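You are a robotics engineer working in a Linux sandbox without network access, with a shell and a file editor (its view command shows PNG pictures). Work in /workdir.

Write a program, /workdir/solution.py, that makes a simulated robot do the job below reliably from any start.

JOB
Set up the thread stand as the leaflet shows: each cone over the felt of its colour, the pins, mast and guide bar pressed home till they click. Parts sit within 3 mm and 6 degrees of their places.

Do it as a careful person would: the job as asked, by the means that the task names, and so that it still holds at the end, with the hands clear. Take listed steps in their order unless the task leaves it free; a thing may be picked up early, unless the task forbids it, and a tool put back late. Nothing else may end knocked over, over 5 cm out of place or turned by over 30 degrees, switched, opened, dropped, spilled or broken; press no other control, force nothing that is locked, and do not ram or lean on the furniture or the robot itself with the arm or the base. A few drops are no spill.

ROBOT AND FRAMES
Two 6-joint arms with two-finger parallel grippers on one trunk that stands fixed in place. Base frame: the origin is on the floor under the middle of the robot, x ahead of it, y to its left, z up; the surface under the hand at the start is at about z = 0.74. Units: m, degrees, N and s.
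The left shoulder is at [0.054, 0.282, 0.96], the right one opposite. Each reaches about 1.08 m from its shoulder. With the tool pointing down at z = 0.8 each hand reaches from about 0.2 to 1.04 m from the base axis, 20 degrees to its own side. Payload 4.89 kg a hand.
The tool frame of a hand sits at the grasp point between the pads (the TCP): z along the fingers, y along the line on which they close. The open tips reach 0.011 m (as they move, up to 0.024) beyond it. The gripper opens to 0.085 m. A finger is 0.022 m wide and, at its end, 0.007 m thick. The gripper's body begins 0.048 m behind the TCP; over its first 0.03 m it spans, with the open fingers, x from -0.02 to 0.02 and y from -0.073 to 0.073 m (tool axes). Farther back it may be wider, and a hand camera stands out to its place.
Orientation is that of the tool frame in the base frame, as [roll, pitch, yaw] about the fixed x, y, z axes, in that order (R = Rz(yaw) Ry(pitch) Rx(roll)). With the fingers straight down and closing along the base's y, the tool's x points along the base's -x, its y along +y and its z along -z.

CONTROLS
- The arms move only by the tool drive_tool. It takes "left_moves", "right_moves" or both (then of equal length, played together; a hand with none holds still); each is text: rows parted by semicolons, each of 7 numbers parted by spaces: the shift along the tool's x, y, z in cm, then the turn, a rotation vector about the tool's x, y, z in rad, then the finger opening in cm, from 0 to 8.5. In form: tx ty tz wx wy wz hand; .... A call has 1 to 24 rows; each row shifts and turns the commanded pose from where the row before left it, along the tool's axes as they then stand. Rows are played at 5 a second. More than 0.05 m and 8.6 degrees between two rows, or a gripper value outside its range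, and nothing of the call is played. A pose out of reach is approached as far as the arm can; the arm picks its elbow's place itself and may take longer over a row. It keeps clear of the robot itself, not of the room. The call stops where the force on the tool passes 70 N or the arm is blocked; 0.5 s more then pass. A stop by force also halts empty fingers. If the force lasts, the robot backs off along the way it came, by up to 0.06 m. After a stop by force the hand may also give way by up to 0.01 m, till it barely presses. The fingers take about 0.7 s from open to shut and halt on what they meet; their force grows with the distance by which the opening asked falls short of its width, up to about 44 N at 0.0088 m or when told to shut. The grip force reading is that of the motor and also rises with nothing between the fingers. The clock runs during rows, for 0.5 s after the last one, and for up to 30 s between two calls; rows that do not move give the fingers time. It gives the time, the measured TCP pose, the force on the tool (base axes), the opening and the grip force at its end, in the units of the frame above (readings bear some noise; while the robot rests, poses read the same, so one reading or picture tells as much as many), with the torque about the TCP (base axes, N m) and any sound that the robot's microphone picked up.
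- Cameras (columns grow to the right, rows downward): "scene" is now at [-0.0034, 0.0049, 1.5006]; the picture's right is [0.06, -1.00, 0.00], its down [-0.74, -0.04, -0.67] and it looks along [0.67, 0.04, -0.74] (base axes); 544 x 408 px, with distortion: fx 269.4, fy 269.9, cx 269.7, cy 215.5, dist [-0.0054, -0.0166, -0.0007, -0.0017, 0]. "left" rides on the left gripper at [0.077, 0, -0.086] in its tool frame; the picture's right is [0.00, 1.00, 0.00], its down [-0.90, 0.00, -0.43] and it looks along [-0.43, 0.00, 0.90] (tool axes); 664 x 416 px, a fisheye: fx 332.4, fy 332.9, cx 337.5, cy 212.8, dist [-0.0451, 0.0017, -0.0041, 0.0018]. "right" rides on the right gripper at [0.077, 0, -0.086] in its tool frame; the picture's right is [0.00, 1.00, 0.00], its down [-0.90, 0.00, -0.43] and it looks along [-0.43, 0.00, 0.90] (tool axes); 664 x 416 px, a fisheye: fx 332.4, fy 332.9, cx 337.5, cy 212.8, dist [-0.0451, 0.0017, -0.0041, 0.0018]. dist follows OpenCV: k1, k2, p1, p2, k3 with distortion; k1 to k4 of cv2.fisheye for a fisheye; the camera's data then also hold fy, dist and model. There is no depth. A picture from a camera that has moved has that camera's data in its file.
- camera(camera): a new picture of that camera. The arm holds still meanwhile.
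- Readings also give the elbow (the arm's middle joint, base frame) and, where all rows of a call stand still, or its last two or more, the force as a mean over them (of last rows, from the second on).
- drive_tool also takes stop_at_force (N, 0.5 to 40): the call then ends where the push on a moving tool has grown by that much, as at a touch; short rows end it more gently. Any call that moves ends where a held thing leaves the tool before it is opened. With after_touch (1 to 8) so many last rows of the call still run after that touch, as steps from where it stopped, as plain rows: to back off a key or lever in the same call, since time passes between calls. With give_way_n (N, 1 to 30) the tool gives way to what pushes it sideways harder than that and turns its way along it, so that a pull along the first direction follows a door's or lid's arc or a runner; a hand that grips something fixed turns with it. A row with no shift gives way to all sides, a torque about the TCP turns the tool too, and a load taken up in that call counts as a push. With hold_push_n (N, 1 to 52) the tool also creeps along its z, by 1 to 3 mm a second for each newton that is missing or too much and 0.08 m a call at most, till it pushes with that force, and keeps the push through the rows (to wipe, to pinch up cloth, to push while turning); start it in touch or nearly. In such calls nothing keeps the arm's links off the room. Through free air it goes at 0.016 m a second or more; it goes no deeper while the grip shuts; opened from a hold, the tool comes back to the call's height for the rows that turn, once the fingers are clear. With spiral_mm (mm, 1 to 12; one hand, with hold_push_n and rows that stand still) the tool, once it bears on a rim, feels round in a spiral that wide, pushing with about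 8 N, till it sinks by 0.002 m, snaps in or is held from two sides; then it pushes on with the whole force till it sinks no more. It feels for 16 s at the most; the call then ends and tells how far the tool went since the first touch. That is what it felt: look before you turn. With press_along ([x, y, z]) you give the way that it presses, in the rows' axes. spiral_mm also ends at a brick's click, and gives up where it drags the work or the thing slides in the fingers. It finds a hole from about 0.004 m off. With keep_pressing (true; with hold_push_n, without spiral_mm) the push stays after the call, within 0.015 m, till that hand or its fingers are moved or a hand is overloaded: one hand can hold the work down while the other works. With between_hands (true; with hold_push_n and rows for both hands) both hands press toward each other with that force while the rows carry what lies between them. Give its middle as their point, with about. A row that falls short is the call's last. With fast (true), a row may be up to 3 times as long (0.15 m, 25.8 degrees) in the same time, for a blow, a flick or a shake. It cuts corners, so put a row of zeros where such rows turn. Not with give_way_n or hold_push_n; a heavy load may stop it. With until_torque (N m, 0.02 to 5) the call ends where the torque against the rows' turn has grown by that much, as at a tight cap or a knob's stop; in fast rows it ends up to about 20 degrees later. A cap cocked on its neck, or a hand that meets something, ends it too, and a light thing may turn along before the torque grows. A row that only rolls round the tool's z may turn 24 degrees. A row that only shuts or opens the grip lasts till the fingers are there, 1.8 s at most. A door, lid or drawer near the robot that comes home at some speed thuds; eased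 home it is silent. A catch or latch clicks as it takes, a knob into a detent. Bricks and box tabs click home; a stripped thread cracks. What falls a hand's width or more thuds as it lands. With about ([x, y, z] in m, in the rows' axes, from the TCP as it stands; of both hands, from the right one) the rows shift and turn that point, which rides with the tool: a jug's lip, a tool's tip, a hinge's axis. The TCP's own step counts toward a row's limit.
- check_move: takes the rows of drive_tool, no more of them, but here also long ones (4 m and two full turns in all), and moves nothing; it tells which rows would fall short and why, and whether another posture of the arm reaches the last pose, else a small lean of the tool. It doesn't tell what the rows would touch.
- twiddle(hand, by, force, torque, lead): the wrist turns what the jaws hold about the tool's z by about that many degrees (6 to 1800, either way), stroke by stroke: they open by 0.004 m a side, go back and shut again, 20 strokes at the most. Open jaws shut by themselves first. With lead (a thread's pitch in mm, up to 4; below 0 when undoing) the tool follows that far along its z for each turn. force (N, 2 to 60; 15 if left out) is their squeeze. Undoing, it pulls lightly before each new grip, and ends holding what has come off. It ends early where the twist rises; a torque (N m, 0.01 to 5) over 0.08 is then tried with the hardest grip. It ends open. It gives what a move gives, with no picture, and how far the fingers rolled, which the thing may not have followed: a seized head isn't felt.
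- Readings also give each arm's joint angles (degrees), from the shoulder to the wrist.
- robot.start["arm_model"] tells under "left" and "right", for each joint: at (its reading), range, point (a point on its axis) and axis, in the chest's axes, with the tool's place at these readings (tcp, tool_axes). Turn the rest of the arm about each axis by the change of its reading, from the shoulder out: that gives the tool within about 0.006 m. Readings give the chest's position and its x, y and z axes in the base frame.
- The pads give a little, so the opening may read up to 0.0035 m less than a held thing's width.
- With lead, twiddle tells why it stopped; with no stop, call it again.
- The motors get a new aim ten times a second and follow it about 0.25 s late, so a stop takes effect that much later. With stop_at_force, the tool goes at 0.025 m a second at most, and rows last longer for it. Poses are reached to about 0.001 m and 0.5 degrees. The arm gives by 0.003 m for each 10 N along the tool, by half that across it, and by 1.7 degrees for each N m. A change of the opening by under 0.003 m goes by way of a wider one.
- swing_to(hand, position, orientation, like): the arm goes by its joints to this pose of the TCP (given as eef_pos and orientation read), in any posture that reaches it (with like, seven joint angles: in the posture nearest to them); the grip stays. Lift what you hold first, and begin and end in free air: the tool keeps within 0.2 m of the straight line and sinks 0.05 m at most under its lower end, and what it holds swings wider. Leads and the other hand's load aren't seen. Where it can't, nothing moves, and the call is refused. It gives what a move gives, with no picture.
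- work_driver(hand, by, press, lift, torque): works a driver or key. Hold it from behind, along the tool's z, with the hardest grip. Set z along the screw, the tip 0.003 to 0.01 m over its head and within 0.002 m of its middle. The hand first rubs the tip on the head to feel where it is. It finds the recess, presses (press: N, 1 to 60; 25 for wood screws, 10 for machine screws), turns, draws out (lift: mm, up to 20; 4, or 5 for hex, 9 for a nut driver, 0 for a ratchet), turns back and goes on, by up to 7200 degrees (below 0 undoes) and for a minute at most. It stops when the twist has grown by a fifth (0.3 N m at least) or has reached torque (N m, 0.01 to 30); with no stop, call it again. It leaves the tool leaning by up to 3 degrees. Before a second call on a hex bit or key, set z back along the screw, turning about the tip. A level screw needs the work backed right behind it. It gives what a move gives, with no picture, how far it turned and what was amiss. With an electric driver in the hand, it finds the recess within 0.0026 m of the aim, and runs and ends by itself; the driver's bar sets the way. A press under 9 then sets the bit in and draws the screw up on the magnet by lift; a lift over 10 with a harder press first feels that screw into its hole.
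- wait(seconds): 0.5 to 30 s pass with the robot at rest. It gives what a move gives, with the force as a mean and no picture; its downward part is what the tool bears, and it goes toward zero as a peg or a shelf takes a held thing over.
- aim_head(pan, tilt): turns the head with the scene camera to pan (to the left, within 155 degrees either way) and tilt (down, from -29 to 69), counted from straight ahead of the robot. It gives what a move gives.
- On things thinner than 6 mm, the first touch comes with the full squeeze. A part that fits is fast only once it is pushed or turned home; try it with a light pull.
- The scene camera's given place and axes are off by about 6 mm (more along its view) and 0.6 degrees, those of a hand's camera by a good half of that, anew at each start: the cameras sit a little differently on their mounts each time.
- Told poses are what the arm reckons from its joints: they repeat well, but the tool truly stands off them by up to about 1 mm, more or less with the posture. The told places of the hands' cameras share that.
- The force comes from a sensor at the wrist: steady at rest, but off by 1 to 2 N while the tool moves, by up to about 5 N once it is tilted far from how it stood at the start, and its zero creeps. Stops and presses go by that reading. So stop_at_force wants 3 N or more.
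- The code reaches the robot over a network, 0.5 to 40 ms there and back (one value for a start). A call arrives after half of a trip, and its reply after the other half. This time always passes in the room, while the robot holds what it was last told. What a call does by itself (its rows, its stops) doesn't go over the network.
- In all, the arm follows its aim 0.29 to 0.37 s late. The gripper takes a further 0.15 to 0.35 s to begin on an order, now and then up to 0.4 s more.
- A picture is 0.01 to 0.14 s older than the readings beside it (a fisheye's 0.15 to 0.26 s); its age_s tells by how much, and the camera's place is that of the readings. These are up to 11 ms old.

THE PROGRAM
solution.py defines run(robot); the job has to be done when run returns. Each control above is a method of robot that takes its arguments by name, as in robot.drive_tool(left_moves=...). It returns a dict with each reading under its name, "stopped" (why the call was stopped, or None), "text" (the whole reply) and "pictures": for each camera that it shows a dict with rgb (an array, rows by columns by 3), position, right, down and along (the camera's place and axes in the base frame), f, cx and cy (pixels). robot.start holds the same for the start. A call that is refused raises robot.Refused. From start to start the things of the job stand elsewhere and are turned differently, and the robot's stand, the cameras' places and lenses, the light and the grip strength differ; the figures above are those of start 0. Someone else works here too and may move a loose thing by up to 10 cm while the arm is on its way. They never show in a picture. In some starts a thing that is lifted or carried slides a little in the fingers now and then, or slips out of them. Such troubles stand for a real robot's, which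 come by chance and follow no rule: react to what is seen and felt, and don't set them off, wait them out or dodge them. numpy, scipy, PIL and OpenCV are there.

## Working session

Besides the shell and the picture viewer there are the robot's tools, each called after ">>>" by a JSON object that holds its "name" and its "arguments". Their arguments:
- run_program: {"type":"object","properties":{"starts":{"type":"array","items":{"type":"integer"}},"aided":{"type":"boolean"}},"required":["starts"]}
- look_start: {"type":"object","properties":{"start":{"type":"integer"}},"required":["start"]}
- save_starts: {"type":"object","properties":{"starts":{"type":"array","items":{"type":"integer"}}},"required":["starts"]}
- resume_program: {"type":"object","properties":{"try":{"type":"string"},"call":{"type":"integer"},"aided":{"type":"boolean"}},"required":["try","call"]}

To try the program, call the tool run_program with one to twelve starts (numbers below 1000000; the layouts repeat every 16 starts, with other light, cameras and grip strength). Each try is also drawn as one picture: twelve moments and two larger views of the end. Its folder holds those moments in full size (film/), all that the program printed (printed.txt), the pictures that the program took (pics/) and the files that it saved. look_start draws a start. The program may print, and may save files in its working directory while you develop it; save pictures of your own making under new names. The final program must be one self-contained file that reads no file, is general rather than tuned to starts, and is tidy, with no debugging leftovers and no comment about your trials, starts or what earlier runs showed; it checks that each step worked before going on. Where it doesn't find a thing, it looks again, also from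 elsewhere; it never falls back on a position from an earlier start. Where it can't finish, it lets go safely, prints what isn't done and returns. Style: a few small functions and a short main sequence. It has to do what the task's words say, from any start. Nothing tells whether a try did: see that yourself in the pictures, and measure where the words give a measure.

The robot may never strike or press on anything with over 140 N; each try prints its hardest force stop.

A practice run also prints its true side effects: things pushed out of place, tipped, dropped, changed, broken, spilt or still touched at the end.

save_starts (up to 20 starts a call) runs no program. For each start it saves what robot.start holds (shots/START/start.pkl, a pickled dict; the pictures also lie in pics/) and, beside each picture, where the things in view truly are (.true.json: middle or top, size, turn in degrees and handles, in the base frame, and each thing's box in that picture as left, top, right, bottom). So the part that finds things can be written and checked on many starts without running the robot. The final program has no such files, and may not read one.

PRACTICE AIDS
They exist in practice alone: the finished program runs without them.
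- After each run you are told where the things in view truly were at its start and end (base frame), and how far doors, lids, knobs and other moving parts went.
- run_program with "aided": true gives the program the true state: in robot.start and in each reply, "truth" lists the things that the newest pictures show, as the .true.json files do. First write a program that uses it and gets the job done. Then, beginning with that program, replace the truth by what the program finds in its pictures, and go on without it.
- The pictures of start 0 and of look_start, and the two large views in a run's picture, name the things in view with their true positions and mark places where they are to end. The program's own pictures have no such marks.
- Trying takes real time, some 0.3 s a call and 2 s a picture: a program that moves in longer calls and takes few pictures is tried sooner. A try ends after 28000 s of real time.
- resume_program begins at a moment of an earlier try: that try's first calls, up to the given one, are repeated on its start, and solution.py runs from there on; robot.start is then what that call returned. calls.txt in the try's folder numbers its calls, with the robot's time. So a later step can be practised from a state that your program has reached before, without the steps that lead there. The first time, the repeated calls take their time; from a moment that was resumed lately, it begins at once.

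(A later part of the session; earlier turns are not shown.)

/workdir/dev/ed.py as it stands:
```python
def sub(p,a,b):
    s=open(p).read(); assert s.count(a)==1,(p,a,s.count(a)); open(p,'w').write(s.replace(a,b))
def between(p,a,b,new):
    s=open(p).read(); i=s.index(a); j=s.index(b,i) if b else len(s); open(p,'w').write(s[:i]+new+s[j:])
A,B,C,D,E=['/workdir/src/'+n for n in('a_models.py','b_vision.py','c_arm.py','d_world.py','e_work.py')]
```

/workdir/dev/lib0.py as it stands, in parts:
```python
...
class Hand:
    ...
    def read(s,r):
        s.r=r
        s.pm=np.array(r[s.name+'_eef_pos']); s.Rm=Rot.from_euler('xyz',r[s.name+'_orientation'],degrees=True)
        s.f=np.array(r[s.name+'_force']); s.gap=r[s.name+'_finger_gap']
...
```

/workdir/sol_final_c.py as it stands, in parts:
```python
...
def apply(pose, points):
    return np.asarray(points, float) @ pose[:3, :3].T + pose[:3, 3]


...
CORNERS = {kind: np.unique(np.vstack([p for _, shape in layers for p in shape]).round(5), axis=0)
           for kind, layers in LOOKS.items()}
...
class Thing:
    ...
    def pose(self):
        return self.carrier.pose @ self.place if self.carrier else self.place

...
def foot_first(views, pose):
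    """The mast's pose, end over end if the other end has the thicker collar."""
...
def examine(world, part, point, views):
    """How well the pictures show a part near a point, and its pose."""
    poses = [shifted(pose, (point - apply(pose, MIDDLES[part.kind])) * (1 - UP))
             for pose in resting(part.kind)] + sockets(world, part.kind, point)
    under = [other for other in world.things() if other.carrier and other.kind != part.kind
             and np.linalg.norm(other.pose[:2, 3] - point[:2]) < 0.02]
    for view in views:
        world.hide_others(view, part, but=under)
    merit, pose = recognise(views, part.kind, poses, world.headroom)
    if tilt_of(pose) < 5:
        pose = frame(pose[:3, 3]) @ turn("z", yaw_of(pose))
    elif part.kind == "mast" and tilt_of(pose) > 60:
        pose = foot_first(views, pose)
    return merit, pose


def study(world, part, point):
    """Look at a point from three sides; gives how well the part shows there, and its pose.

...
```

```bash
cd /workdir && cat src/a_models.py src/c_arm.py src/z_exp.py src/z_debug.py dev/build.py
```

```text
"""Set up the thread stand in the leaflet's order: pins, holders, cones, caps, mast, guide bar.

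Poses are 4 x 4 matrices in the base frame (metres). A thing's own frame lies in
the middle of its underside, z up.
"""
from dataclasses import dataclass
from itertools import product

import cv2
import numpy as np
from scipy.ndimage import binary_fill_holes
from scipy.optimize import least_squares
from scipy.spatial import cKDTree
from scipy.spatial.transform import Rotation

TABLE = 0.74
UP = np.array([0.0, 0.0, 1.0])
inv = np.linalg.inv


class Trouble(Exception):
    """A step did not work out."""


# ---------------------------------------------------------------- geometry

def frame(position=(0, 0, 0), rotvec=(0, 0, 0)):
    pose = np.eye(4)
    pose[:3, :3] = cv2.Rodrigues(np.array(rotvec, float))[0]
    pose[:3, 3] = position
    return pose


def turn(axis, degrees):
    return frame(rotvec=np.eye(3)["xyz".index(axis)] * np.radians(degrees))


def shifted(pose, by):
    return frame(by) @ pose


def raised(pose, by):
    return shifted(pose, UP * by)


def apply(pose, points):
    return np.asarray(points, float) @ pose[:3, :3].T + pose[:3, 3]


def rotvec_of(pose):
    return Rotation.from_matrix(pose[:3, :3]).as_rotvec()


def yaw_of(pose):
    return np.degrees(np.arctan2(pose[1, 0], pose[0, 0]))


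def tilt_of(pose):
    return np.degrees(np.arccos(np.clip(pose[2, 2], -1, 1)))


def apart(one, other):
    return np.linalg.norm(one[:3, 3] - other[:3, 3])


def ramp(value, zero, one):
    return np.clip((value - zero) / (one - zero), 0, 1)


# ---------------------------------------------------------------- shapes
# A shape is a list of small convex pieces, each given by its corners (sizes in mm).

def drum(radius, bottom, top, top_radius=None, x=0, y=0):
    angles = np.linspace(0, 2 * np.pi, 32, endpoint=False)
    levels = np.linspace(bottom, top, 2 + int((top - bottom) // 25))
    radii = np.linspace(radius, top_radius or radius, len(levels))
    rims = [np.c_[x + r * np.cos(angles), y + r * np.sin(angles), np.full(32, z)] / 1000
            for r, z in zip(radii, levels)]
    return [np.vstack(pair) for pair in zip(rims, rims[1:])]


def brick(length, width, bottom, top, x=0, y=0, tile=25):
    def spans(low, high):
        cuts = np.linspace(low, high, 2 + int((high - low) // tile)) / 1000
        return list(zip(cuts, cuts[1:]))
    return [np.array([(a, b, c) for a in xs for b in ys for c in zs])
            for xs in spans(x - length / 2, x + length / 2)
            for ys in spans(y - width / 2, y + width / 2) for zs in spans(bottom, top)]


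FELTS = {"yellow": (-88, -14), "green": (0, -14), "red": (88, -14)}
SLOT = (0, 38)
BLOCK_HOLES = (-90, -35, 20)
BLOCK_SLOT = 85
LEAFLET_LEAN = 29
RODS = ("pin", "mast")

# How each thing looks from above: (colour, shape), later layers over earlier ones.
LOOKS = {
    "base": [(None, brick(270, 112, 0, 18))]
            + [(colour, drum(31, 18.5, 18.5, x=x, y=y)) for colour, (x, y) in FELTS.items()]
            + [("black", brick(14, 6.5, 18, 18, *SLOT))],
    "block": [("wood", brick(50, 240, 0, 24)),
              ("black", sum((drum(3.5, 24, 24, y=y) for y in BLOCK_HOLES), []))],
    "leaflet": [("white", brick(300, 420, 0, 0, x=150, tile=30))],
    "pin": [(None, drum(3, 0, 12)), ("steel", drum(11, 12, 14.5)), (None, drum(4, 14.5, 105))],
    "holder": [("black", drum(24, 0, 3) + drum(13, 3, 31, 11) + drum(8, 31, 34))],
    "cap": [("blue", drum(16, 0, 3) + drum(8.8, 3, 14))],
    "mast": [(None, brick(14, 6, 0, 12)), ("collar", brick(22, 14, 12, 16)),
             (None, brick(16, 8, 16, 146)), ("collar", brick(19, 11, 146, 149)),
             (None, brick(14, 6, 149, 161))],
    "bar": [("orange", brick(200, 14, 0, 16) + brick(30, 18, 0, 16)),
            ("white", sum((drum(5.5, 16, 17, x=x) for x in (-88, -30, 30, 88)), []))],
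    **{colour + " cone": [("white", drum(24, 0, 4)),
                          (colour, drum(24, 4, 7.5, 25.7) + drum(25.7, 7.5, 58, 20.5)
                           + drum(20.5, 58, 62, 17)),
                          ("white", drum(10, 62, 68)), ("black", drum(5, 68, 68))]
       for colour in FELTS},
}
CORNERS = {kind: np.unique(np.vstack([p for _, shape in layers for p in shape]).round(5), axis=0)
           for kind, layers in LOOKS.items()}
MIDDLES = {kind: (points.min(0) + points.max(0)) / 2 for kind, points in CORNERS.items()}


def placed(pose, layers):
    return [(colour, [apply(pose, piece) for piece in shape]) for colour, shape in layers]


def family(kind):
    return kind.split()[-1]


# The leaflet's steps, and what stands in the block: (kind of part, its place there).
SEATS = [(kind.format(colour), frame(np.array([*felt, height]) / 1000))
         for kind, height in (("pin", 6.5), ("holder", 21), ("{} cone", 24), ("cap", 92))
         for colour, felt in FELTS.items()]
SEATS += [(kind, frame(np.array([*SLOT, height]) / 1000))
          for kind, height in (("mast", 6.5), ("bar", 156))]
RACK = [(kind, frame((0, y / 1000, 0.012)))
        for kind, y in zip(["pin"] * 3 + ["mast"], BLOCK_HOLES + (BLOCK_SLOT,))]


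def fingertip(opening):
    """How far the tips reach beyond the TCP."""
    return np.sqrt(0.05715 ** 2 - (opening / 2 - 0.005) ** 2) - 0.033


def hand_boxes(opening):
    """Fingers, knuckles, body and camera as (middle, half size) in the tool frame."""
    tip, half = fingertip(opening), opening / 2
    boxes = [((0, 0, -0.063), (0.02, 0.064 + opening / 9, 0.015)),
             ((0, 0, -0.14), (0.04, 0.045, 0.065)), ((0.07, 0, -0.1), (0.03, 0.025, 0.022))]
    for side in (-1, 1):
        boxes += [((0, side * (half + 0.004), tip - 0.019), (0.011, 0.004, 0.019)),
                  ((0, side * (half + 0.009), tip - 0.033), (0.009, 0.008, 0.014)),
                  ((0, side * (half + 0.018), tip - 0.054), (0.018, 0.018, 0.016))]
    return np.array(boxes)


def box_pieces(boxes):
    return [piece + middle for middle, half in boxes
            for piece in brick(*half[:2] * 2000, -half[2] * 1000, half[2] * 1000)]


def box_corners(boxes):
    signs = np.array([(a, b, c) for a in (-1, 1) for b in (-1, 1) for c in (-1, 1)])
    return boxes[:, None, 0] + boxes[:, None, 1] * signs


def box_bottoms(tool, boxes):
    return apply(tool, boxes[:, 0])[:, 2] - boxes[:, 1] @ np.abs(tool[2, :3])


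# ---------------------------------------------------------------- arms

FINGERS_DOWN = turn("y", 180)
OVER_LOOSE_PARTS = TABLE + 0.08


def row(start, end, opening):
    step = inv(start) @ end
    return " ".join(f"{v:.5f}" for v in [*step[:3, 3] * 100, *rotvec_of(step), opening * 100])


def between(start, end, step):
    """Evenly spaced poses after start, up to end."""
    twist = rotvec_of(inv(start) @ end)
    count = int(max(apart(start, end) / step, np.linalg.norm(twist) / 0.14)) + 1
    return [shifted(start @ frame(rotvec=twist * part), (end - start)[:3, 3] * part)
            for part in np.arange(1, count + 1) / count]


def box_distance(points, boxes):
    """The least distance of points from (middle, half size) boxes; below 0 inside."""
    over = np.abs(points[:, None] - boxes[:, 0]) - boxes[:, 1]
    distance = np.linalg.norm(np.maximum(over, 0), axis=2) + np.minimum(over.max(2), 0)
    return distance.min(initial=1.0)


class Arm:
    """One arm with its gripper, its camera and the part that it holds."""

    def __init__(self, robot, name):
        self.robot, self.name = robot, name
        self.side = 1 if name == "left" else -1
        self.axis = np.array([0.06, 0.42 * self.side, 0.96])
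        self.rest = frame((0.36, 0.42 * self.side, 1.05)) @ FINGERS_DOWN
        self.correction = np.eye(4)
        self.opening = 0.085
        self.part = self.grip = None
        self.heard = ""
        self.note(robot.start)
        self.aim = self.pose

    def note(self, reply):
        angles = Rotation.from_euler("xyz", reply[self.name + "_orientation"], degrees=True)
        self.pose = frame(reply[self.name + "_eef_pos"], angles.as_rotvec())
        self.gap = reply[self.name + "_finger_gap"]
        self.force = np.array(reply[self.name + "_force"])
        self.heard += str(reply.get("heard", ""))

    def bearing(self, point):
        """The direction (degrees) in which the arm points with its wrist at that point."""
        x, y = point[:2] - self.axis[:2]
        aside = np.arcsin(min(0.134 / np.hypot(x, y), 1))
        return np.degrees(np.arctan2(y, x) + self.side * aside)

    def posture(self, tool):
        """For a pose of the tool: the reach to spare, the wrist's roll, points in the links."""
        wrist = apply(tool, (0, 0, -0.242))
        out, across = turn("z", self.bearing(wrist))[:3, :2].T
        link = np.cross(tool[:3, 2], across)
        square = np.linalg.norm(link)
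        link /= square
        root = wrist - 0.1 * link
        span = np.hypot((root - self.axis) @ out, root[2] - self.axis[2])
        roll = np.degrees(np.arctan2(link @ tool[:3, 1], -link @ tool[:3, 0]))
        spare = min(0.811 - span, span - 0.2, square - 0.4, (166 - abs(roll)) / 500,
                    self.side * tool[1, 3] + 0.3)
        knuckle = root + self.side * 0.127 * across
        return spare, roll, np.array([apply(tool, (0, 0, -0.18)), wrist, root, knuckle])

    def clearance(self, tool, opening, cloud):
        """How far the hand and the wrist stay from the points, the table and the room's sides."""
        boxes = hand_boxes(opening)
        links, bottoms = self.posture(tool)[2], box_bottoms(tool, boxes)
        near = cloud[(cloud[:, 2] > bottoms.min() - 0.03)
                     & (np.linalg.norm(cloud - tool[:3, 3], axis=1) < 0.4)]
        return min(box_distance(apply(inv(tool), near), boxes), bottoms[:3].min() - TABLE,
                   np.linalg.norm(near[:, None] - links, axis=2).min(initial=1.0) - 0.065,
                   links[:, 2].min() - 0.065 - TABLE,
                   max(0.56, abs(tool[1, 3]) + 0.03) - np.abs(links[:3, 1]).max())

    def load_clearance(self, tool, cloud):
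        """How far a held part stays from the points."""
        if not self.part:
            return 1.0
        box = np.array([[MIDDLES[self.part.kind], np.ptp(CORNERS[self.part.kind], axis=0) / 2]])
        return box_distance(apply(inv(tool @ self.grip), cloud), box)

    def drive(self, poses, step=0.04, still=0, **options):
        """Go through the poses in straight lines; gives why the move stopped, or None."""
        path = [self.aim]
        for pose in poses:
            path += between(path[-1], pose, step)
        path += path[-1:] * still
        rows = [row(a, b, self.opening) for a, b in zip(path, path[1:])]
        for first in range(0, len(rows), 24):
            moves = {self.name + "_moves": ";".join(rows[first:first + 24])}
            try:
                reply = self.robot.drive_tool(**moves, **options)
            except self.robot.Refused as refusal:
                raise Trouble(f"a move was refused: {refusal}") from refusal
            self.note(reply)
            log_drive(self, reply, options)  #D
            if reply["stopped"]:
                break
        short = (path[-1] - self.pose)[:3, 3]
        arrived = not reply["stopped"] and np.linalg.norm(short) < 0.0015
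        self.aim = shifted(self.pose, short * 0.7 * arrived)
        self.check_hold()
        return reply["stopped"]

    def check_hold(self):
        if self.part and self.gap < 0.003:
            raise Trouble(f"the {self.forget().kind} slipped out of the fingers")

    def forget(self):
        """Note that the held part is no longer in the hand; gives that part."""
        part, self.part = self.part, None
        part.last = apply(self.pose @ self.grip, MIDDLES[part.kind])
        return part

    def move(self, poses, step=0.04):
        """A move through free air, which nothing should stop."""
        stopped = self.drive(poses, step)
        if stopped:
            raise Trouble(stopped)

    def set_fingers(self, opening):
        self.opening = opening
        self.drive([], still=1)

    def angles(self, tool):
        """The tool's lean (a level rotation vector) and its heading within the wrist's range."""
        axis = np.cross(-UP, tool[:3, 2])
        lean = axis * np.arccos(np.clip(-tool[2, 2], -1, 1)) / (np.linalg.norm(axis) + 1e-12)
        heading = yaw_of(frame(rotvec=-lean) @ tool @ FINGERS_DOWN)
        ahead = self.bearing(apply(tool, (0, 0, -0.242))) - self.posture(tool)[1]
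        return np.array([*lean, ahead + (heading - ahead + 180) % 360 - 180])

    def route(self, goal, height, inward):
        """Poses up to a height, over (drawn in toward the shoulder) and down to the goal."""
        def above(pose):
            out = turn("z", self.bearing(pose[:3, 3]))[:3, 0]
            return shifted(pose, UP * max(height - pose[2, 3], 0) - out * inward)
        start, end = above(self.pose), above(goal)
        first, last = self.angles(start), self.angles(end)
        swing = np.linalg.norm((last - first) * [1, 1, 1, np.pi / 180])
        count = int(max(apart(start, end) / 0.04, swing / 0.13)) + 1
        over = []
        for part in np.arange(1, count + 1) / count:
            *lean, heading = first + (last - first) * part
            place = (start + (end - start) * part)[:3, 3]
            over.append(frame(place, lean) @ turn("z", heading) @ FINGERS_DOWN)
        return between(self.pose, start, 0.03) + over + between(end, goal, 0.03)

    def cloud(self):
        """Points on the hand and on what it holds."""
        points = box_pieces(hand_boxes(self.gap))
        if self.part:
            points.append(apply(self.grip, CORNERS[self.part.kind]))
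        return apply(self.pose, np.vstack(points))

    def overhang(self, tool):
        """How far the hand or the held part hangs under the TCP."""
        bottom = box_bottoms(tool, hand_boxes(self.gap)).min()
        if self.part:
            bottom = min(bottom, apply(tool @ self.grip, CORNERS[self.part.kind])[:, 2].min())
        return tool[2, 3] - bottom

    def travel(self, goal, cloud):
        """Go to a pose by the shortest route that keeps well clear of everything."""
        def cost(route, limit):
            total = sum(apart(a, b) for a, b in zip([self.pose] + route, route))
            for pose in route:
                total += 200 * max(-self.posture(pose)[0], 0)
            for pose in route:
                if total > limit:
                    break
                gap = min(self.clearance(pose, max(self.opening, self.gap), cloud),
                          self.load_clearance(pose, cloud))
                total += 2000 * max(0.025 - gap, 0) ** 2
            return total

        best, least = None, np.inf
        lowest = max(self.pose[2, 3], goal[2, 3])
        if apart(self.pose, goal) > 0.04:
            lowest = max(lowest, OVER_LOOSE_PARTS + max(map(self.overhang, (self.pose, goal))))
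        for inward in (0, 0.04, 0.1):
            for height in np.arange(lowest, max(lowest + 0.01, 1.13), 0.025):
                route = self.route(goal, height, inward)
                total = cost(route, least)
                if total < least:
                    best, least = route, total
        log("travel", self.name, goal[:3, 3].round(3), f"cost {least:.2f} top {max(p[2, 3] for p in best):.3f}")  #D
        self.move(best, 0.045)
        if apart(self.pose, goal) > 0.01:
            raise Trouble(f"the {self.name} hand did not get to its place")

    def look(self):
        """A picture from the hand, with the gripper marked as hidden."""
        self.note(self.robot.wait(seconds=0.5))
        self.check_hold()
        reply = self.robot.camera(camera=self.name)
        view = View(reply["pictures"][self.name], self.correction)
        fingers = box_pieces(hand_boxes(self.gap)[[0, 3, 4, 5, 6, 7, 8]])
        view.hide(placed(self.pose, [(None, fingers)]))
        log_view(self, reply, view)  #D
        return view

EXPERIMENT=dict(drops=4,kinds=None)
_ga=Logged.__getattr__
def _getattr(s,n):
    f=_ga(s,n)
    def g(**k):
        w=DBG.get('world'); arm=w and w.busy_arm()
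        if n=='drive_tool' and DBG.get('due') and arm and len(k)==1 and list(k.values())[0].count(';')>=6:
            key=list(k)[0]; rows=k[key].split(';'); DBG['due']=False
            i=int(DBG['rng'].integers(1,len(rows))); rows=(rows+['0 0 0 0 0 0 0']*3)[:i+3][:24]
            rows=rows[:i]+[r.rsplit(' ',1)[0]+f' {arm.gap*100+1.5:.2f}' for r in rows[i:]]
            f(**{key:';'.join(rows)}); rep=dict(f(**{key:'0 0 0 0 0 0 0'})); rep['stopped']='test drop'
            log('DROP',arm.part.kind,'row',i,'of',k[key].count(';')+1); return rep
        return f(**k)
    return g
Logged.__getattr__=_getattr
def tip_bar(world,seat):
    arm=world.busy_arm() or fetch(world,'bar',seat)
    if not arm: return False
    others=cKDTree(world.cloud()[:,:2]); spots=np.array([(x,y*arm.side) for x in np.arange(.6,.8,.04) for y in np.arange(0,.36,.04)])
    spot=spots[np.argmax(others.query(spots)[0])]
    for z in np.arange(0.1,0.3,0.01):
        tool=frame((*spot,TABLE+z))@turn('z',arm.bearing(spot))@turn('y',-DBG['rng'].choice([70,88]))@turn('z',90)@FINGERS_DOWN
        if strain(arm,tool,0.03,0.06,world.cloud())<5: break
    world.go(arm,tool); arm.forget(); arm.set_fingers(0.06); arm.move([arm.pose@frame((0,0,-0.06))]); arm.move([raised(arm.pose,0.1)]); log('DROP bar'); return True
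def drop_test(world):
    rng=DBG['rng']; DBG['world']=world
    w=np.array([1.]*12+[2.5,2.5])
    if EXPERIMENT['kinds']: w=np.array([float(family(k) in EXPERIMENT['kinds']) for k,_ in SEATS])
    due=set(rng.choice(14,EXPERIMENT['drops'],replace=False,p=w/w.sum())); bad=[]
    if EXPERIMENT['kinds']==('pin','mast','bar'): due={int(rng.integers(3)),12,13}
    for i,(kind,seat) in enumerate(SEATS):
        if any(np.linalg.norm((seat-b)[:2,3])<0.01 for b in bad): continue
        if EXPERIMENT.get('quick') and i not in due: continue
        if EXPERIMENT.get('quick') and i==13:
            log('=====',kind,i); persist(3,tip_bar,world,seat); due.discard(13)
        DBG['due']=i in due; t=DBG['clock']; ok=False; lost=0
        if i in due: log('=====',kind,i)
        for n in range(10):
            try: ok=fit(world,kind,seat)
            except Trouble as trouble:
                log('TROUBLE',trouble); lost+='nowhere' in str(trouble)
            if ok or lost or DBG['clock']-t>600: break
        if i in due or n or not ok or i==13:
            log('RESULT',kind,i,'dropped' if i in due else 'plain',ok,n+1,f"{DBG['clock']-t:.0f}s"); print(kind,'ok' if ok else 'FAILED')
        if not ok:
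            bad.append(seat); persist(2,finish,world)
            for p in world.parts:
                if p.kind==kind and not p.known: p.home=True
    persist(2,finish,world); log_all(world.overview())
_run=run
def run(robot):
    if EXPERIMENT['drops']:
        DBG['rng']=np.random.default_rng(int(robot.start['pictures']['scene']['rgb'].sum())+EXPERIMENT.get('seed',0)); DBG['experiment']=drop_test
    _run(robot)


# ---- development logging (stripped from the final program)
import pickle, time
NAMES={'thread stand base':'base','black cone holder':'holder','blue spool cap':'cap','spool pin':'pin','flat mast':'mast','orange guide bar':'bar','wooden pin block':'block',**{c+' thread cone':c+' cone' for c in FELTS}}
DBG=dict(truth=[],clock=0,calls=0,views=[])
np.set_printoptions(precision=4,suppress=True,linewidth=200)
class Logged:
    def __init__(s,r): s.r=r; s.start=r.start; s.Refused=r.Refused
    def __getattr__(s,n):
        def f(**k):
            rep=getattr(s.r,n)(**k); DBG['calls']+=1; DBG['clock']=rep.get('clock',DBG['clock'])
            if n=='camera': DBG['truth']=rep.get('truth') or []
            return rep
        return f
    def save(s): pickle.dump(DBG['views'],open('views.pkl','wb'))
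def log(*a):
    if DBG.get('offline'): return print(*a)
    with open('log.txt','a') as f: print(f"[{DBG['calls']} {DBG['clock']:.0f}s]",*a,file=f)
def nearest_truth(kind,pose):
    c=apply(pose,MIDDLES[kind])
    T=[o for o in DBG['truth'] if NAMES.get(o['name'])==kind]
    if not T: return None,None
    o=min(T,key=lambda o:np.linalg.norm(c-o['centre'])); return o,(c-o['centre'])*1000
def log_thing(tag,thing,score,pose=None):
    if DBG.get("quiet"): return
    pose=pose if pose is not None else (thing.pose if thing.known else None)
    if pose is None: return log(tag,thing.kind,f'{score:.2f} unknown')
    o,e=nearest_truth(thing.kind,pose)
    s=f" err {e.round(1)} yaw {(yaw_of(pose)-o['yaw']+90)%180-90:.1f} tilt {o['tilt']}" if o else ''
    log(tag,thing.kind,f'{score:.2f}',pose[:3,3].round(4),f'{yaw_of(pose):.1f}'+s)
def log_grip(tag,arm,part,pose=None,goal=None):
    now=arm.pose@arm.grip; s=f'gap {arm.gap} F {arm.force}'
    if pose is not None:
        d=inv(arm.pose)@pose@inv(arm.grip); s+=f' shift {(arm.pose[:3,:3].T@(pose-now)[:3,3]*1000).round(1)} rot {np.degrees(rotvec_of(d)).round(1)}'
        o,e=nearest_truth(part.kind,pose)
        if o: s+=f" err(tool) {(arm.pose[:3,:3].T@e).round(1)} prior err {(arm.pose[:3,:3].T@nearest_truth(part.kind,now)[1]).round(1)} tilt {o['tilt']} vs {tilt_of(pose):.1f}"
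    if goal is not None: s+=f' off {((now-goal)[:3,3]*1000).round(1)}'
    log(tag,part.kind,s,arm.heard)
def log_drive(arm,reply,options):
    if reply.get('heard') or (reply['stopped'] and not options) or 'spiral_mm' in options:
        log('  drive',arm.name,arm.pose[:3,3].round(3),'gap',arm.gap,'heard',reply.get('heard'),'|',(reply['stopped'] or '')[:150],reply.get(f'the {arm.name} tool went since the first touch',''))
def log_view(arm,reply,view):
    DBG['views'].append(dict(n=DBG['calls'],cam=arm.name if arm else 'scene',truth=DBG['truth'],lens={k:v for k,v in view.lens.items() if k!='rgb'},cam_pose=view.pose,
        pose=arm and arm.pose,gap=arm and arm.gap,kind=arm and arm.part and arm.part.kind,fallen=DBG.get('fallen'),grip=arm and arm.grip))
    pickle.dump(DBG['views'],open('views.pkl','wb'))
def log_all(view):
    log('truth',[(NAMES.get(o['name'],o['name']),o['centre'],o['tilt']) for o in DBG['truth']])
def log_guess(c,pose,middle,share,merit):
    log("   guess", round(c, 2), f"tilt {tilt_of(pose):.0f}", apply(pose, middle).round(4), pose[:3, 2].round(2), f"share {share:.2f} merit {merit:.2f}")
def log_study(world,part,point,poses,under):
    if DBG.get('offline'): return
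    DBG.setdefault('studies',[]).append(dict(n=DBG['calls'],kind=part.kind,point=point,index=world.parts.index(part),state=snapshot(world)))
    pickle.dump(DBG['studies'],open('studies.pkl','wb'))
def snapshot(world):
    return [(t.place,t.carrier.kind if t.carrier else None,t.home) for t in [world.leaflet,world.base,world.block]+world.parts]
def steps(): return SEATS
import glob,sys,re
final=len(sys.argv)>1 and sys.argv[1]=='final'
s=''.join(open(f).read() for f in sorted(glob.glob('/workdir/src/[a-y]_*.py' if final else '/workdir/src/[a-z]_*.py')))
if final: s=''.join(l for l in s.splitlines(True) if not l.rstrip().endswith('#D'))
open('/workdir/solution.py','w').write(s); compile(s,'solution.py','exec'); print(len(s.splitlines()),'lines')
```

```bash
cd /workdir && cat > /tmp/e1.py <<'EOF'
exec(open('/workdir/dev/ed.py').read())
sub(D,'''    """How well the pictures show a part near a point, and its pose."""
''','''    """How well the pictures show a part near a point, and its pose.

    A find counts for less where the fingers have already shut on nothing.
    """
''')
sub(D,'''        pose = foot_first(views, pose)
    return merit, pose
''','''        pose = foot_first(views, pose)
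    corners = apply(pose, CORNERS[part.kind])
    tried = any(np.linalg.norm((corners - tool[:3, 3])[:, :2], axis=1).min() < 0.015
                for tool in world.failed_grasps)
    return merit * (0.75 if tried else 1), pose
''')
EOF
python3 /tmp/e1.py && python3 dev/build.py && cat dev/ins.py && ls runs 2>/dev/null | tail -3; ls
```

```text
1784 lines
import glob,re,sys
for f in sorted(glob.glob(f'/workdir/runs/{sys.argv[1]}_start*/log.txt')):
    s=f.split('start')[1][:-8]+': '
    first=False
    for l in open(f):
        l=re.sub(' +',' ',l)
        m=re.search(r'in hand (\S+) (pin|mast|bar)',l)
        if m: s+=f' | {m[2]} {m[1]}'; first=True; act=True
        elif 'in hand' in l: act=False
        if not 'act' in dir() or not act: 
            if 'TROUBLE' in l: s+=' !'+l.split('TROUBLE')[1].strip()[4:30]+'!'
            continue
        m=re.search(r'again (\S+).*rot \[(.*?)\]',l)
        if m: s+=f'>{m[1]}@{float(m[2].split()[1]):.0f}'
        m=re.search(r'slide (\S+)',l)
        if m: s+=f' s{m[1]}'
        m=re.search(r'lowered .*off \[(.*?)\]',l)
        if m:
            if not first: s+=f' {float(m[1].split()[2]):.0f}'
            first=False
        if 'pressed' in l: s+=' P' if 'snap' in l else ' p'
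        if 'TROUBLE' in l: s+=' !'+l.split('TROUBLE')[1].strip()[4:30]+'!'
    print(s)
022_start131
022_start138
022_start143
dev
o.png
o_16.png
o_17.png
o_19.png
o_20.png
o_23.png
o_24.png
pics
runs
shots
sol_final_a.py
sol_final_b.py
sol_final_c.py
solution.py
src
src_v1
src_v2
src_v3
src_v4
src_v5
src_v6
src_v7
src_v8
start0
```

>>> {"name": "run_program", "arguments": {"starts": [138,144,145,146,147,148], "aided": true}}

```text
start 138: the program ran to its end; ended at 1429 s after 590 calls; force stops 0; side effects: none; picture: runs/023_start138/film.png
truly, at the start (base frame, m): thread stand base middle [0.654, 0.058, 0.749], turned -84.0 degrees; black cone holder middle [0.446, 0.177, 0.757], turned -104.0 degrees; yellow thread cone middle [0.867, 0.19, 0.774], turned 69.0 degrees; blue spool cap middle [0.678, -0.184, 0.747], turned 100.0 degrees; black cone holder middle [0.601, 0.369, 0.757], turned -170.0 degrees; green thread cone middle [0.54, -0.199, 0.774], turned 35.0 degrees; blue spool cap middle [0.796, -0.297, 0.747], turned 36.0 degrees; black cone holder middle [0.884, 0.375, 0.757], turned -177.0 degrees; red thread cone middle [0.848, -0.121, 0.774], turned 60.0 degrees; blue spool cap middle [0.494, -0.043, 0.747], turned -43.0 degrees; spool pin middle [0.609, 0.277, 0.804], turned -90.0 degrees; spool pin middle [0.664, 0.277, 0.804], turned -90.0 degrees; spool pin middle [0.719, 0.277, 0.804], turned -90.0 degrees; flat mast middle [0.784, 0.278, 0.832], turned -90.0 degrees; orange guide bar middle [0.825, 0.049, 0.748], turned 48.0 degrees; wooden pin block middle [0.699, 0.277, 0.752], turned -90.0 degrees
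truly, at the end (base frame, m): thread stand base middle [0.659, 0.058, 0.749], turned -84.0 degrees; black cone holder middle [0.645, 0.057, 0.778], turned -153.0 degrees; yellow thread cone middle [0.634, 0.143, 0.798], turned 43.0 degrees; blue spool cap middle [0.655, -0.031, 0.839], turned 90.0 degrees; black cone holder middle [0.635, 0.144, 0.778], turned 177.0 degrees; green thread cone middle [0.645, 0.056, 0.798], turned -162.0 degrees; blue spool cap middle [0.645, 0.057, 0.839], turned 42.0 degrees; black cone holder middle [0.654, -0.031, 0.778], turned -168.0 degrees; red thread cone middle [0.655, -0.03, 0.798], turned 97.0 degrees; blue spool cap middle [0.634, 0.143, 0.839], turned 18.0 degrees; spool pin middle [0.645, 0.057, 0.799], turned -84.0 degrees; spool pin middle [0.655, -0.031, 0.799], turned -85.0 degrees; flat mast middle [0.674, 0.231, 0.746], turned -101.0 degrees; orange guide bar middle [0.825, 0.049, 0.748], turned 48.0 degrees
yellow cone ok
green cone ok
cap ok
mast FAILED

start 144: the program ran to its end; ended at 949 s after 477 calls; force stops 0; side effects: none; picture: runs/023_start144/film.png
truly, at the start (base frame, m): thread stand base middle [0.695, 0.058, 0.749], turned -89.0 degrees; black cone holder middle [0.826, 0.428, 0.757], turned -139.0 degrees; yellow thread cone middle [0.86, -0.289, 0.774], turned -164.0 degrees; blue spool cap middle [0.69, -0.341, 0.747], turned 16.0 degrees; black cone holder middle [0.565, 0.278, 0.757], turned -143.0 degrees; green thread cone middle [0.454, -0.112, 0.774], turned 33.0 degrees; blue spool cap middle [0.794, -0.134, 0.747], turned 12.0 degrees; black cone holder middle [0.599, 0.426, 0.757], turned -102.0 degrees; red thread cone middle [0.538, 0.09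, 0.774], turned 180.0 degrees; blue spool cap middle [0.789, -0.317, 0.747], turned -66.0 degrees; spool pin middle [0.666, 0.308, 0.804], turned -104.0 degrees; spool pin middle [0.719, 0.294, 0.804], turned -104.0 degrees; spool pin middle [0.772, 0.281, 0.804], turned -104.0 degrees; flat mast middle [0.835, 0.264, 0.832], turned -104.0 degrees; orange guide bar middle [0.833, 0.015, 0.748], turned -119.0 degrees; wooden pin block middle [0.753, 0.286, 0.752], turned -104.0 degrees
truly, at the end (base frame, m): thread stand base middle [0.695, 0.058, 0.749], turned -89.0 degrees; black cone holder middle [0.682, -0.03, 0.778], turned -156.0 degrees; yellow thread cone middle [0.681, 0.146, 0.798], turned -132.0 degrees; blue spool cap middle [0.68, 0.146, 0.839], turned 18.0 degrees; black cone holder middle [0.68, 0.146, 0.778], turned -146.0 degrees; green thread cone middle [0.681, 0.058, 0.798], turned -160.0 degrees; blue spool cap middle [0.684, -0.03, 0.839], turned -20.0 degrees; black cone holder middle [0.681, 0.058, 0.778], turned -110.0 degrees; red thread cone middle [0.683, -0.03, 0.798], turned 151.0 degrees; blue spool cap middle [0.681, 0.058, 0.839], turned -65.0 degrees; spool pin middle [0.68, 0.146, 0.799], turned -104.0 degrees; spool pin middle [0.681, 0.058, 0.799], turned -164.0 degrees; flat mast middle [0.733, 0.059, 0.827], turned 90.0 degrees; orange guide bar middle [0.733, 0.059, 0.904], turned -89.0 degrees
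pin ok
pin ok
green cone ok
mast ok
bar ok

start 145: the program ran to its end; ended at 1031 s after 506 calls; force stops 0; side effects: none; picture: runs/023_start145/film.png
truly, at the start (base frame, m): thread stand base middle [0.648, 0.089, 0.749], turned 24.0 degrees; black cone holder middle [0.551, 0.247, 0.757], turned 124.0 degrees; yellow thread cone middle [0.946, -0.047, 0.774], turned 36.0 degrees; blue spool cap middle [1.044, -0.192, 0.747], turned -74.0 degrees; black cone holder middle [0.672, 0.457, 0.757], turned -12.0 degrees; green thread cone middle [0.688, -0.274, 0.774], turned 101.0 degrees; blue spool cap middle [0.866, 0.015, 0.747], turned 45.0 degrees; black cone holder middle [0.844, 0.432, 0.757], turned -120.0 degrees; red thread cone middle [0.643, -0.129, 0.774], turned 33.0 degrees; blue spool cap middle [0.865, -0.179, 0.747], turned 152.0 degrees; spool pin middle [0.735, 0.314, 0.804], turned -82.0 degrees; spool pin middle [0.79, 0.321, 0.804], turned -82.0 degrees; spool pin middle [0.844, 0.329, 0.804], turned -82.0 degrees; flat mast middle [0.909, 0.338, 0.832], turned -82.0 degrees; orange guide bar middle [0.929, 0.116, 0.748], turned -147.0 degrees; wooden pin block middle [0.825, 0.326, 0.752], turned -82.0 degrees
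truly, at the end (base frame, m): thread stand base middle [0.648, 0.089, 0.749], turned 24.0 degrees; black cone holder middle [0.654, 0.077, 0.778], turned 54.0 degrees; yellow thread cone middle [0.573, 0.04, 0.798], turned 106.0 degrees; blue spool cap middle [0.654, 0.077, 0.839], turned 25.0 degrees; black cone holder middle [0.574, 0.041, 0.778], turned -84.0 degrees; green thread cone middle [0.655, 0.077, 0.798], turned 170.0 degrees; blue spool cap middle [0.734, 0.112, 0.839], turned -87.0 degrees; black cone holder middle [0.734, 0.112, 0.778], turned 158.0 degrees; red thread cone middle [0.734, 0.112, 0.798], turned 46.0 degrees; blue spool cap middle [0.573, 0.041, 0.839], turned -83.0 degrees; spool pin middle [0.573, 0.041, 0.799], turned -157.0 degrees; spool pin middle [0.654, 0.077, 0.799], turned -155.0 degrees; flat mast middle [0.633, 0.124, 0.827], turned 24.0 degrees; orange guide bar middle [0.633, 0.124, 0.904], turned -155.0 degrees
red cone ok
cap ok
mast ok
bar ok

start 146: the program ran to its end; ended at 863 s after 423 calls; force stops 0; side effects: none; picture: runs/023_start146/film.png
truly, at the start (base frame, m): thread stand base middle [0.59, 0.031, 0.749], turned -3.0 degrees; black cone holder middle [0.737, 0.312, 0.757], turned 69.0 degrees; yellow thread cone middle [0.884, -0.138, 0.774], turned -88.0 degrees; blue spool cap middle [0.798, -0.097, 0.747], turned 36.0 degrees; black cone holder middle [0.52, 0.321, 0.757], turned 82.0 degrees; green thread cone middle [0.602, -0.136, 0.774], turned -177.0 degrees; blue spool cap middle [0.779, -0.317, 0.747], turned 100.0 degrees; black cone holder middle [0.841, 0.43, 0.757], turned 151.0 degrees; red thread cone middle [0.801, 0.066, 0.774], turned -128.0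 degrees; blue spool cap middle [0.663, -0.142, 0.747], turned -176.0 degrees; spool pin middle [0.56, 0.168, 0.804], turned -86.0 degrees; spool pin middle [0.615, 0.172, 0.804], turned -86.0 degrees; spool pin middle [0.67, 0.175, 0.804], turned -86.0 degrees; flat mast middle [0.734, 0.179, 0.832], turned -86.0 degrees; orange guide bar middle [0.948, 0.169, 0.748], turned -105.0 degrees; wooden pin block middle [0.65, 0.174, 0.752], turned -86.0 degrees
truly, at the end (base frame, m): thread stand base middle [0.59, 0.031, 0.749], turned -3.0 degrees; black cone holder middle [0.589, 0.017, 0.778], turned -34.0 degrees; yellow thread cone middle [0.502, 0.022, 0.798], turned -61.0 degrees; blue spool cap middle [0.501, 0.021, 0.839], turned 110.0 degrees; black cone holder middle [0.501, 0.021, 0.778], turned -16.0 degrees; green thread cone middle [0.589, 0.017, 0.798], turned -150.0 degrees; blue spool cap middle [0.589, 0.017, 0.839], turned -173.0 degrees; black cone holder middle [0.677, 0.013, 0.778], turned 67.0 degrees; red thread cone middle [0.676, 0.013, 0.798], turned -115.0 degrees; blue spool cap middle [0.677, 0.013, 0.839], turned -115.0 degrees; spool pin middle [0.501, 0.021, 0.798], turned -167.0 degrees; spool pin middle [0.589, 0.017, 0.798], turned -32.0 degrees; flat mast middle [0.651, 0.059, 0.801], turned -152.0 degrees; orange guide bar middle [0.948, 0.169, 0.748], turned -105.0 degrees
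holder ok
cap ok
cap ok
mast FAILED

start 147: the program ran to its end; ended at 921 s after 467 calls; force stops 0; side effects: none; picture: runs/023_start147/film.png
truly, at the start (base frame, m): thread stand base middle [0.732, 0.013, 0.749], turned -86.0 degrees; black cone holder middle [0.764, 0.45, 0.757], turned -150.0 degrees; yellow thread cone middle [0.757, -0.189, 0.774], turned 177.0 degrees; blue spool cap middle [0.86, -0.305, 0.747], turned -172.0 degrees; black cone holder middle [0.457, 0.263, 0.757], turned 31.0 degrees; green thread cone middle [0.474, -0.107, 0.774], turned 22.0 degrees; blue spool cap middle [0.657, -0.274, 0.747], turned -95.0 degrees; black cone holder middle [0.556, 0.205, 0.757], turned -107.0 degrees; red thread cone middle [0.613, 0.115, 0.774], turned 81.0 degrees; blue spool cap middle [0.898, 0.024, 0.747], turned 169.0 degrees; spool pin middle [0.677, 0.323, 0.804], turned -111.0 degrees; spool pin middle [0.728, 0.304, 0.804], turned -111.0 degrees; spool pin middle [0.78, 0.284, 0.804], turned -111.0 degrees; flat mast middle [0.84, 0.262, 0.832], turned -111.0 degrees; orange guide bar middle [0.611, -0.074, 0.748], turned 82.0 degrees; wooden pin block middle [0.761, 0.291, 0.752], turned -111.0 degrees
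truly, at the end (base frame, m): thread stand base middle [0.732, 0.013, 0.749], turned -86.0 degrees; black cone holder middle [0.725, -0.076, 0.778], turned -152.0 degrees; yellow thread cone middle [0.712, 0.099, 0.798], turned -170.0 degrees; blue spool cap middle [0.719, 0.012, 0.839], turned -164.0 degrees; black cone holder middle [0.712, 0.099, 0.778], turned 26.0 degrees; green thread cone middle [0.719, 0.011, 0.798], turned 27.0 degrees; blue spool cap middle [0.713, 0.1, 0.839], turned -91.0 degrees; red thread cone middle [0.725, -0.076, 0.798], turned 55.0 degrees; blue spool cap middle [0.725, -0.076, 0.839], turned -171.0 degrees; spool pin middle [0.712, 0.1, 0.799], turned 109.0 degrees; spool pin middle [0.719, 0.012, 0.799], turned -101.0 degrees; spool pin middle [0.725, -0.076, 0.799], turned -85.0 degrees; flat mast middle [0.77, 0.016, 0.827], turned -86.0 degrees; orange guide bar middle [0.77, 0.016, 0.904], turned 94.0 degrees
pin ok
holder ok
yellow cone ok
green cone ok
bar ok

start 148: the program ran to its end; ended at 987 s after 475 calls; force stops 0; side effects: none; picture: runs/023_start148/film.png
truly, at the start (base frame, m): thread stand base middle [0.665, -0.085, 0.749], turned 162.0 degrees; black cone holder middle [0.73, 0.073, 0.757], turned -66.0 degrees; yellow thread cone middle [0.813, 0.143, 0.774], turned 164.0 degrees; blue spool cap middle [0.93, -0.224, 0.747], turned 152.0 degrees; black cone holder middle [0.781, 0.353, 0.757], turned -166.0 degrees; green thread cone middle [0.883, -0.102, 0.774], turned -59.0 degrees; blue spool cap middle [0.845, -0.317, 0.747], turned 73.0 degrees; black cone holder middle [0.969, 0.175, 0.757], turned 175.0 degrees; red thread cone middle [0.716, -0.338, 0.774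], turned -99.0 degrees; blue spool cap middle [0.693, -0.224, 0.747], turned 135.0 degrees; spool pin middle [0.687, 0.254, 0.804], turned -101.0 degrees; spool pin middle [0.741, 0.244, 0.804], turned -101.0 degrees; spool pin middle [0.795, 0.233, 0.804], turned -101.0 degrees; flat mast middle [0.859, 0.221, 0.832], turned -101.0 degrees; orange guide bar middle [0.885, 0.066, 0.748], turned -87.0 degrees; wooden pin block middle [0.775, 0.237, 0.752], turned -101.0 degrees
truly, at the end (base frame, m): thread stand base middle [0.664, -0.085, 0.749], turned 162.0 degrees; black cone holder middle [0.752, -0.098, 0.778], turned -21.0 degrees; yellow thread cone middle [0.753, -0.098, 0.798], turned 71.0 degrees; blue spool cap middle [0.585, -0.044, 0.839], turned -135.0 degrees; black cone holder middle [0.669, -0.072, 0.778], turned 93.0 degrees; green thread cone middle [0.669, -0.071, 0.798], turned -50.0 degrees; blue spool cap middle [0.668, -0.071, 0.839], turned 146.0 degrees; black cone holder middle [0.585, -0.045, 0.778], turned 96.0 degrees; red thread cone middle [0.584, -0.044, 0.798], turned -72.0 degrees; blue spool cap middle [0.753, -0.098, 0.839], turned -151.0 degrees; spool pin middle [0.669, -0.072, 0.799], turned -122.0 degrees; spool pin middle [0.585, -0.045, 0.799], turned 162.0 degrees; flat mast middle [0.653, -0.121, 0.827], turned -18.0 degrees; orange guide bar middle [0.653, -0.121, 0.904], turned -18.0 degrees
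pin ok
holder ok
holder ok
green cone ok
red cone ok
mast ok
bar ok
```

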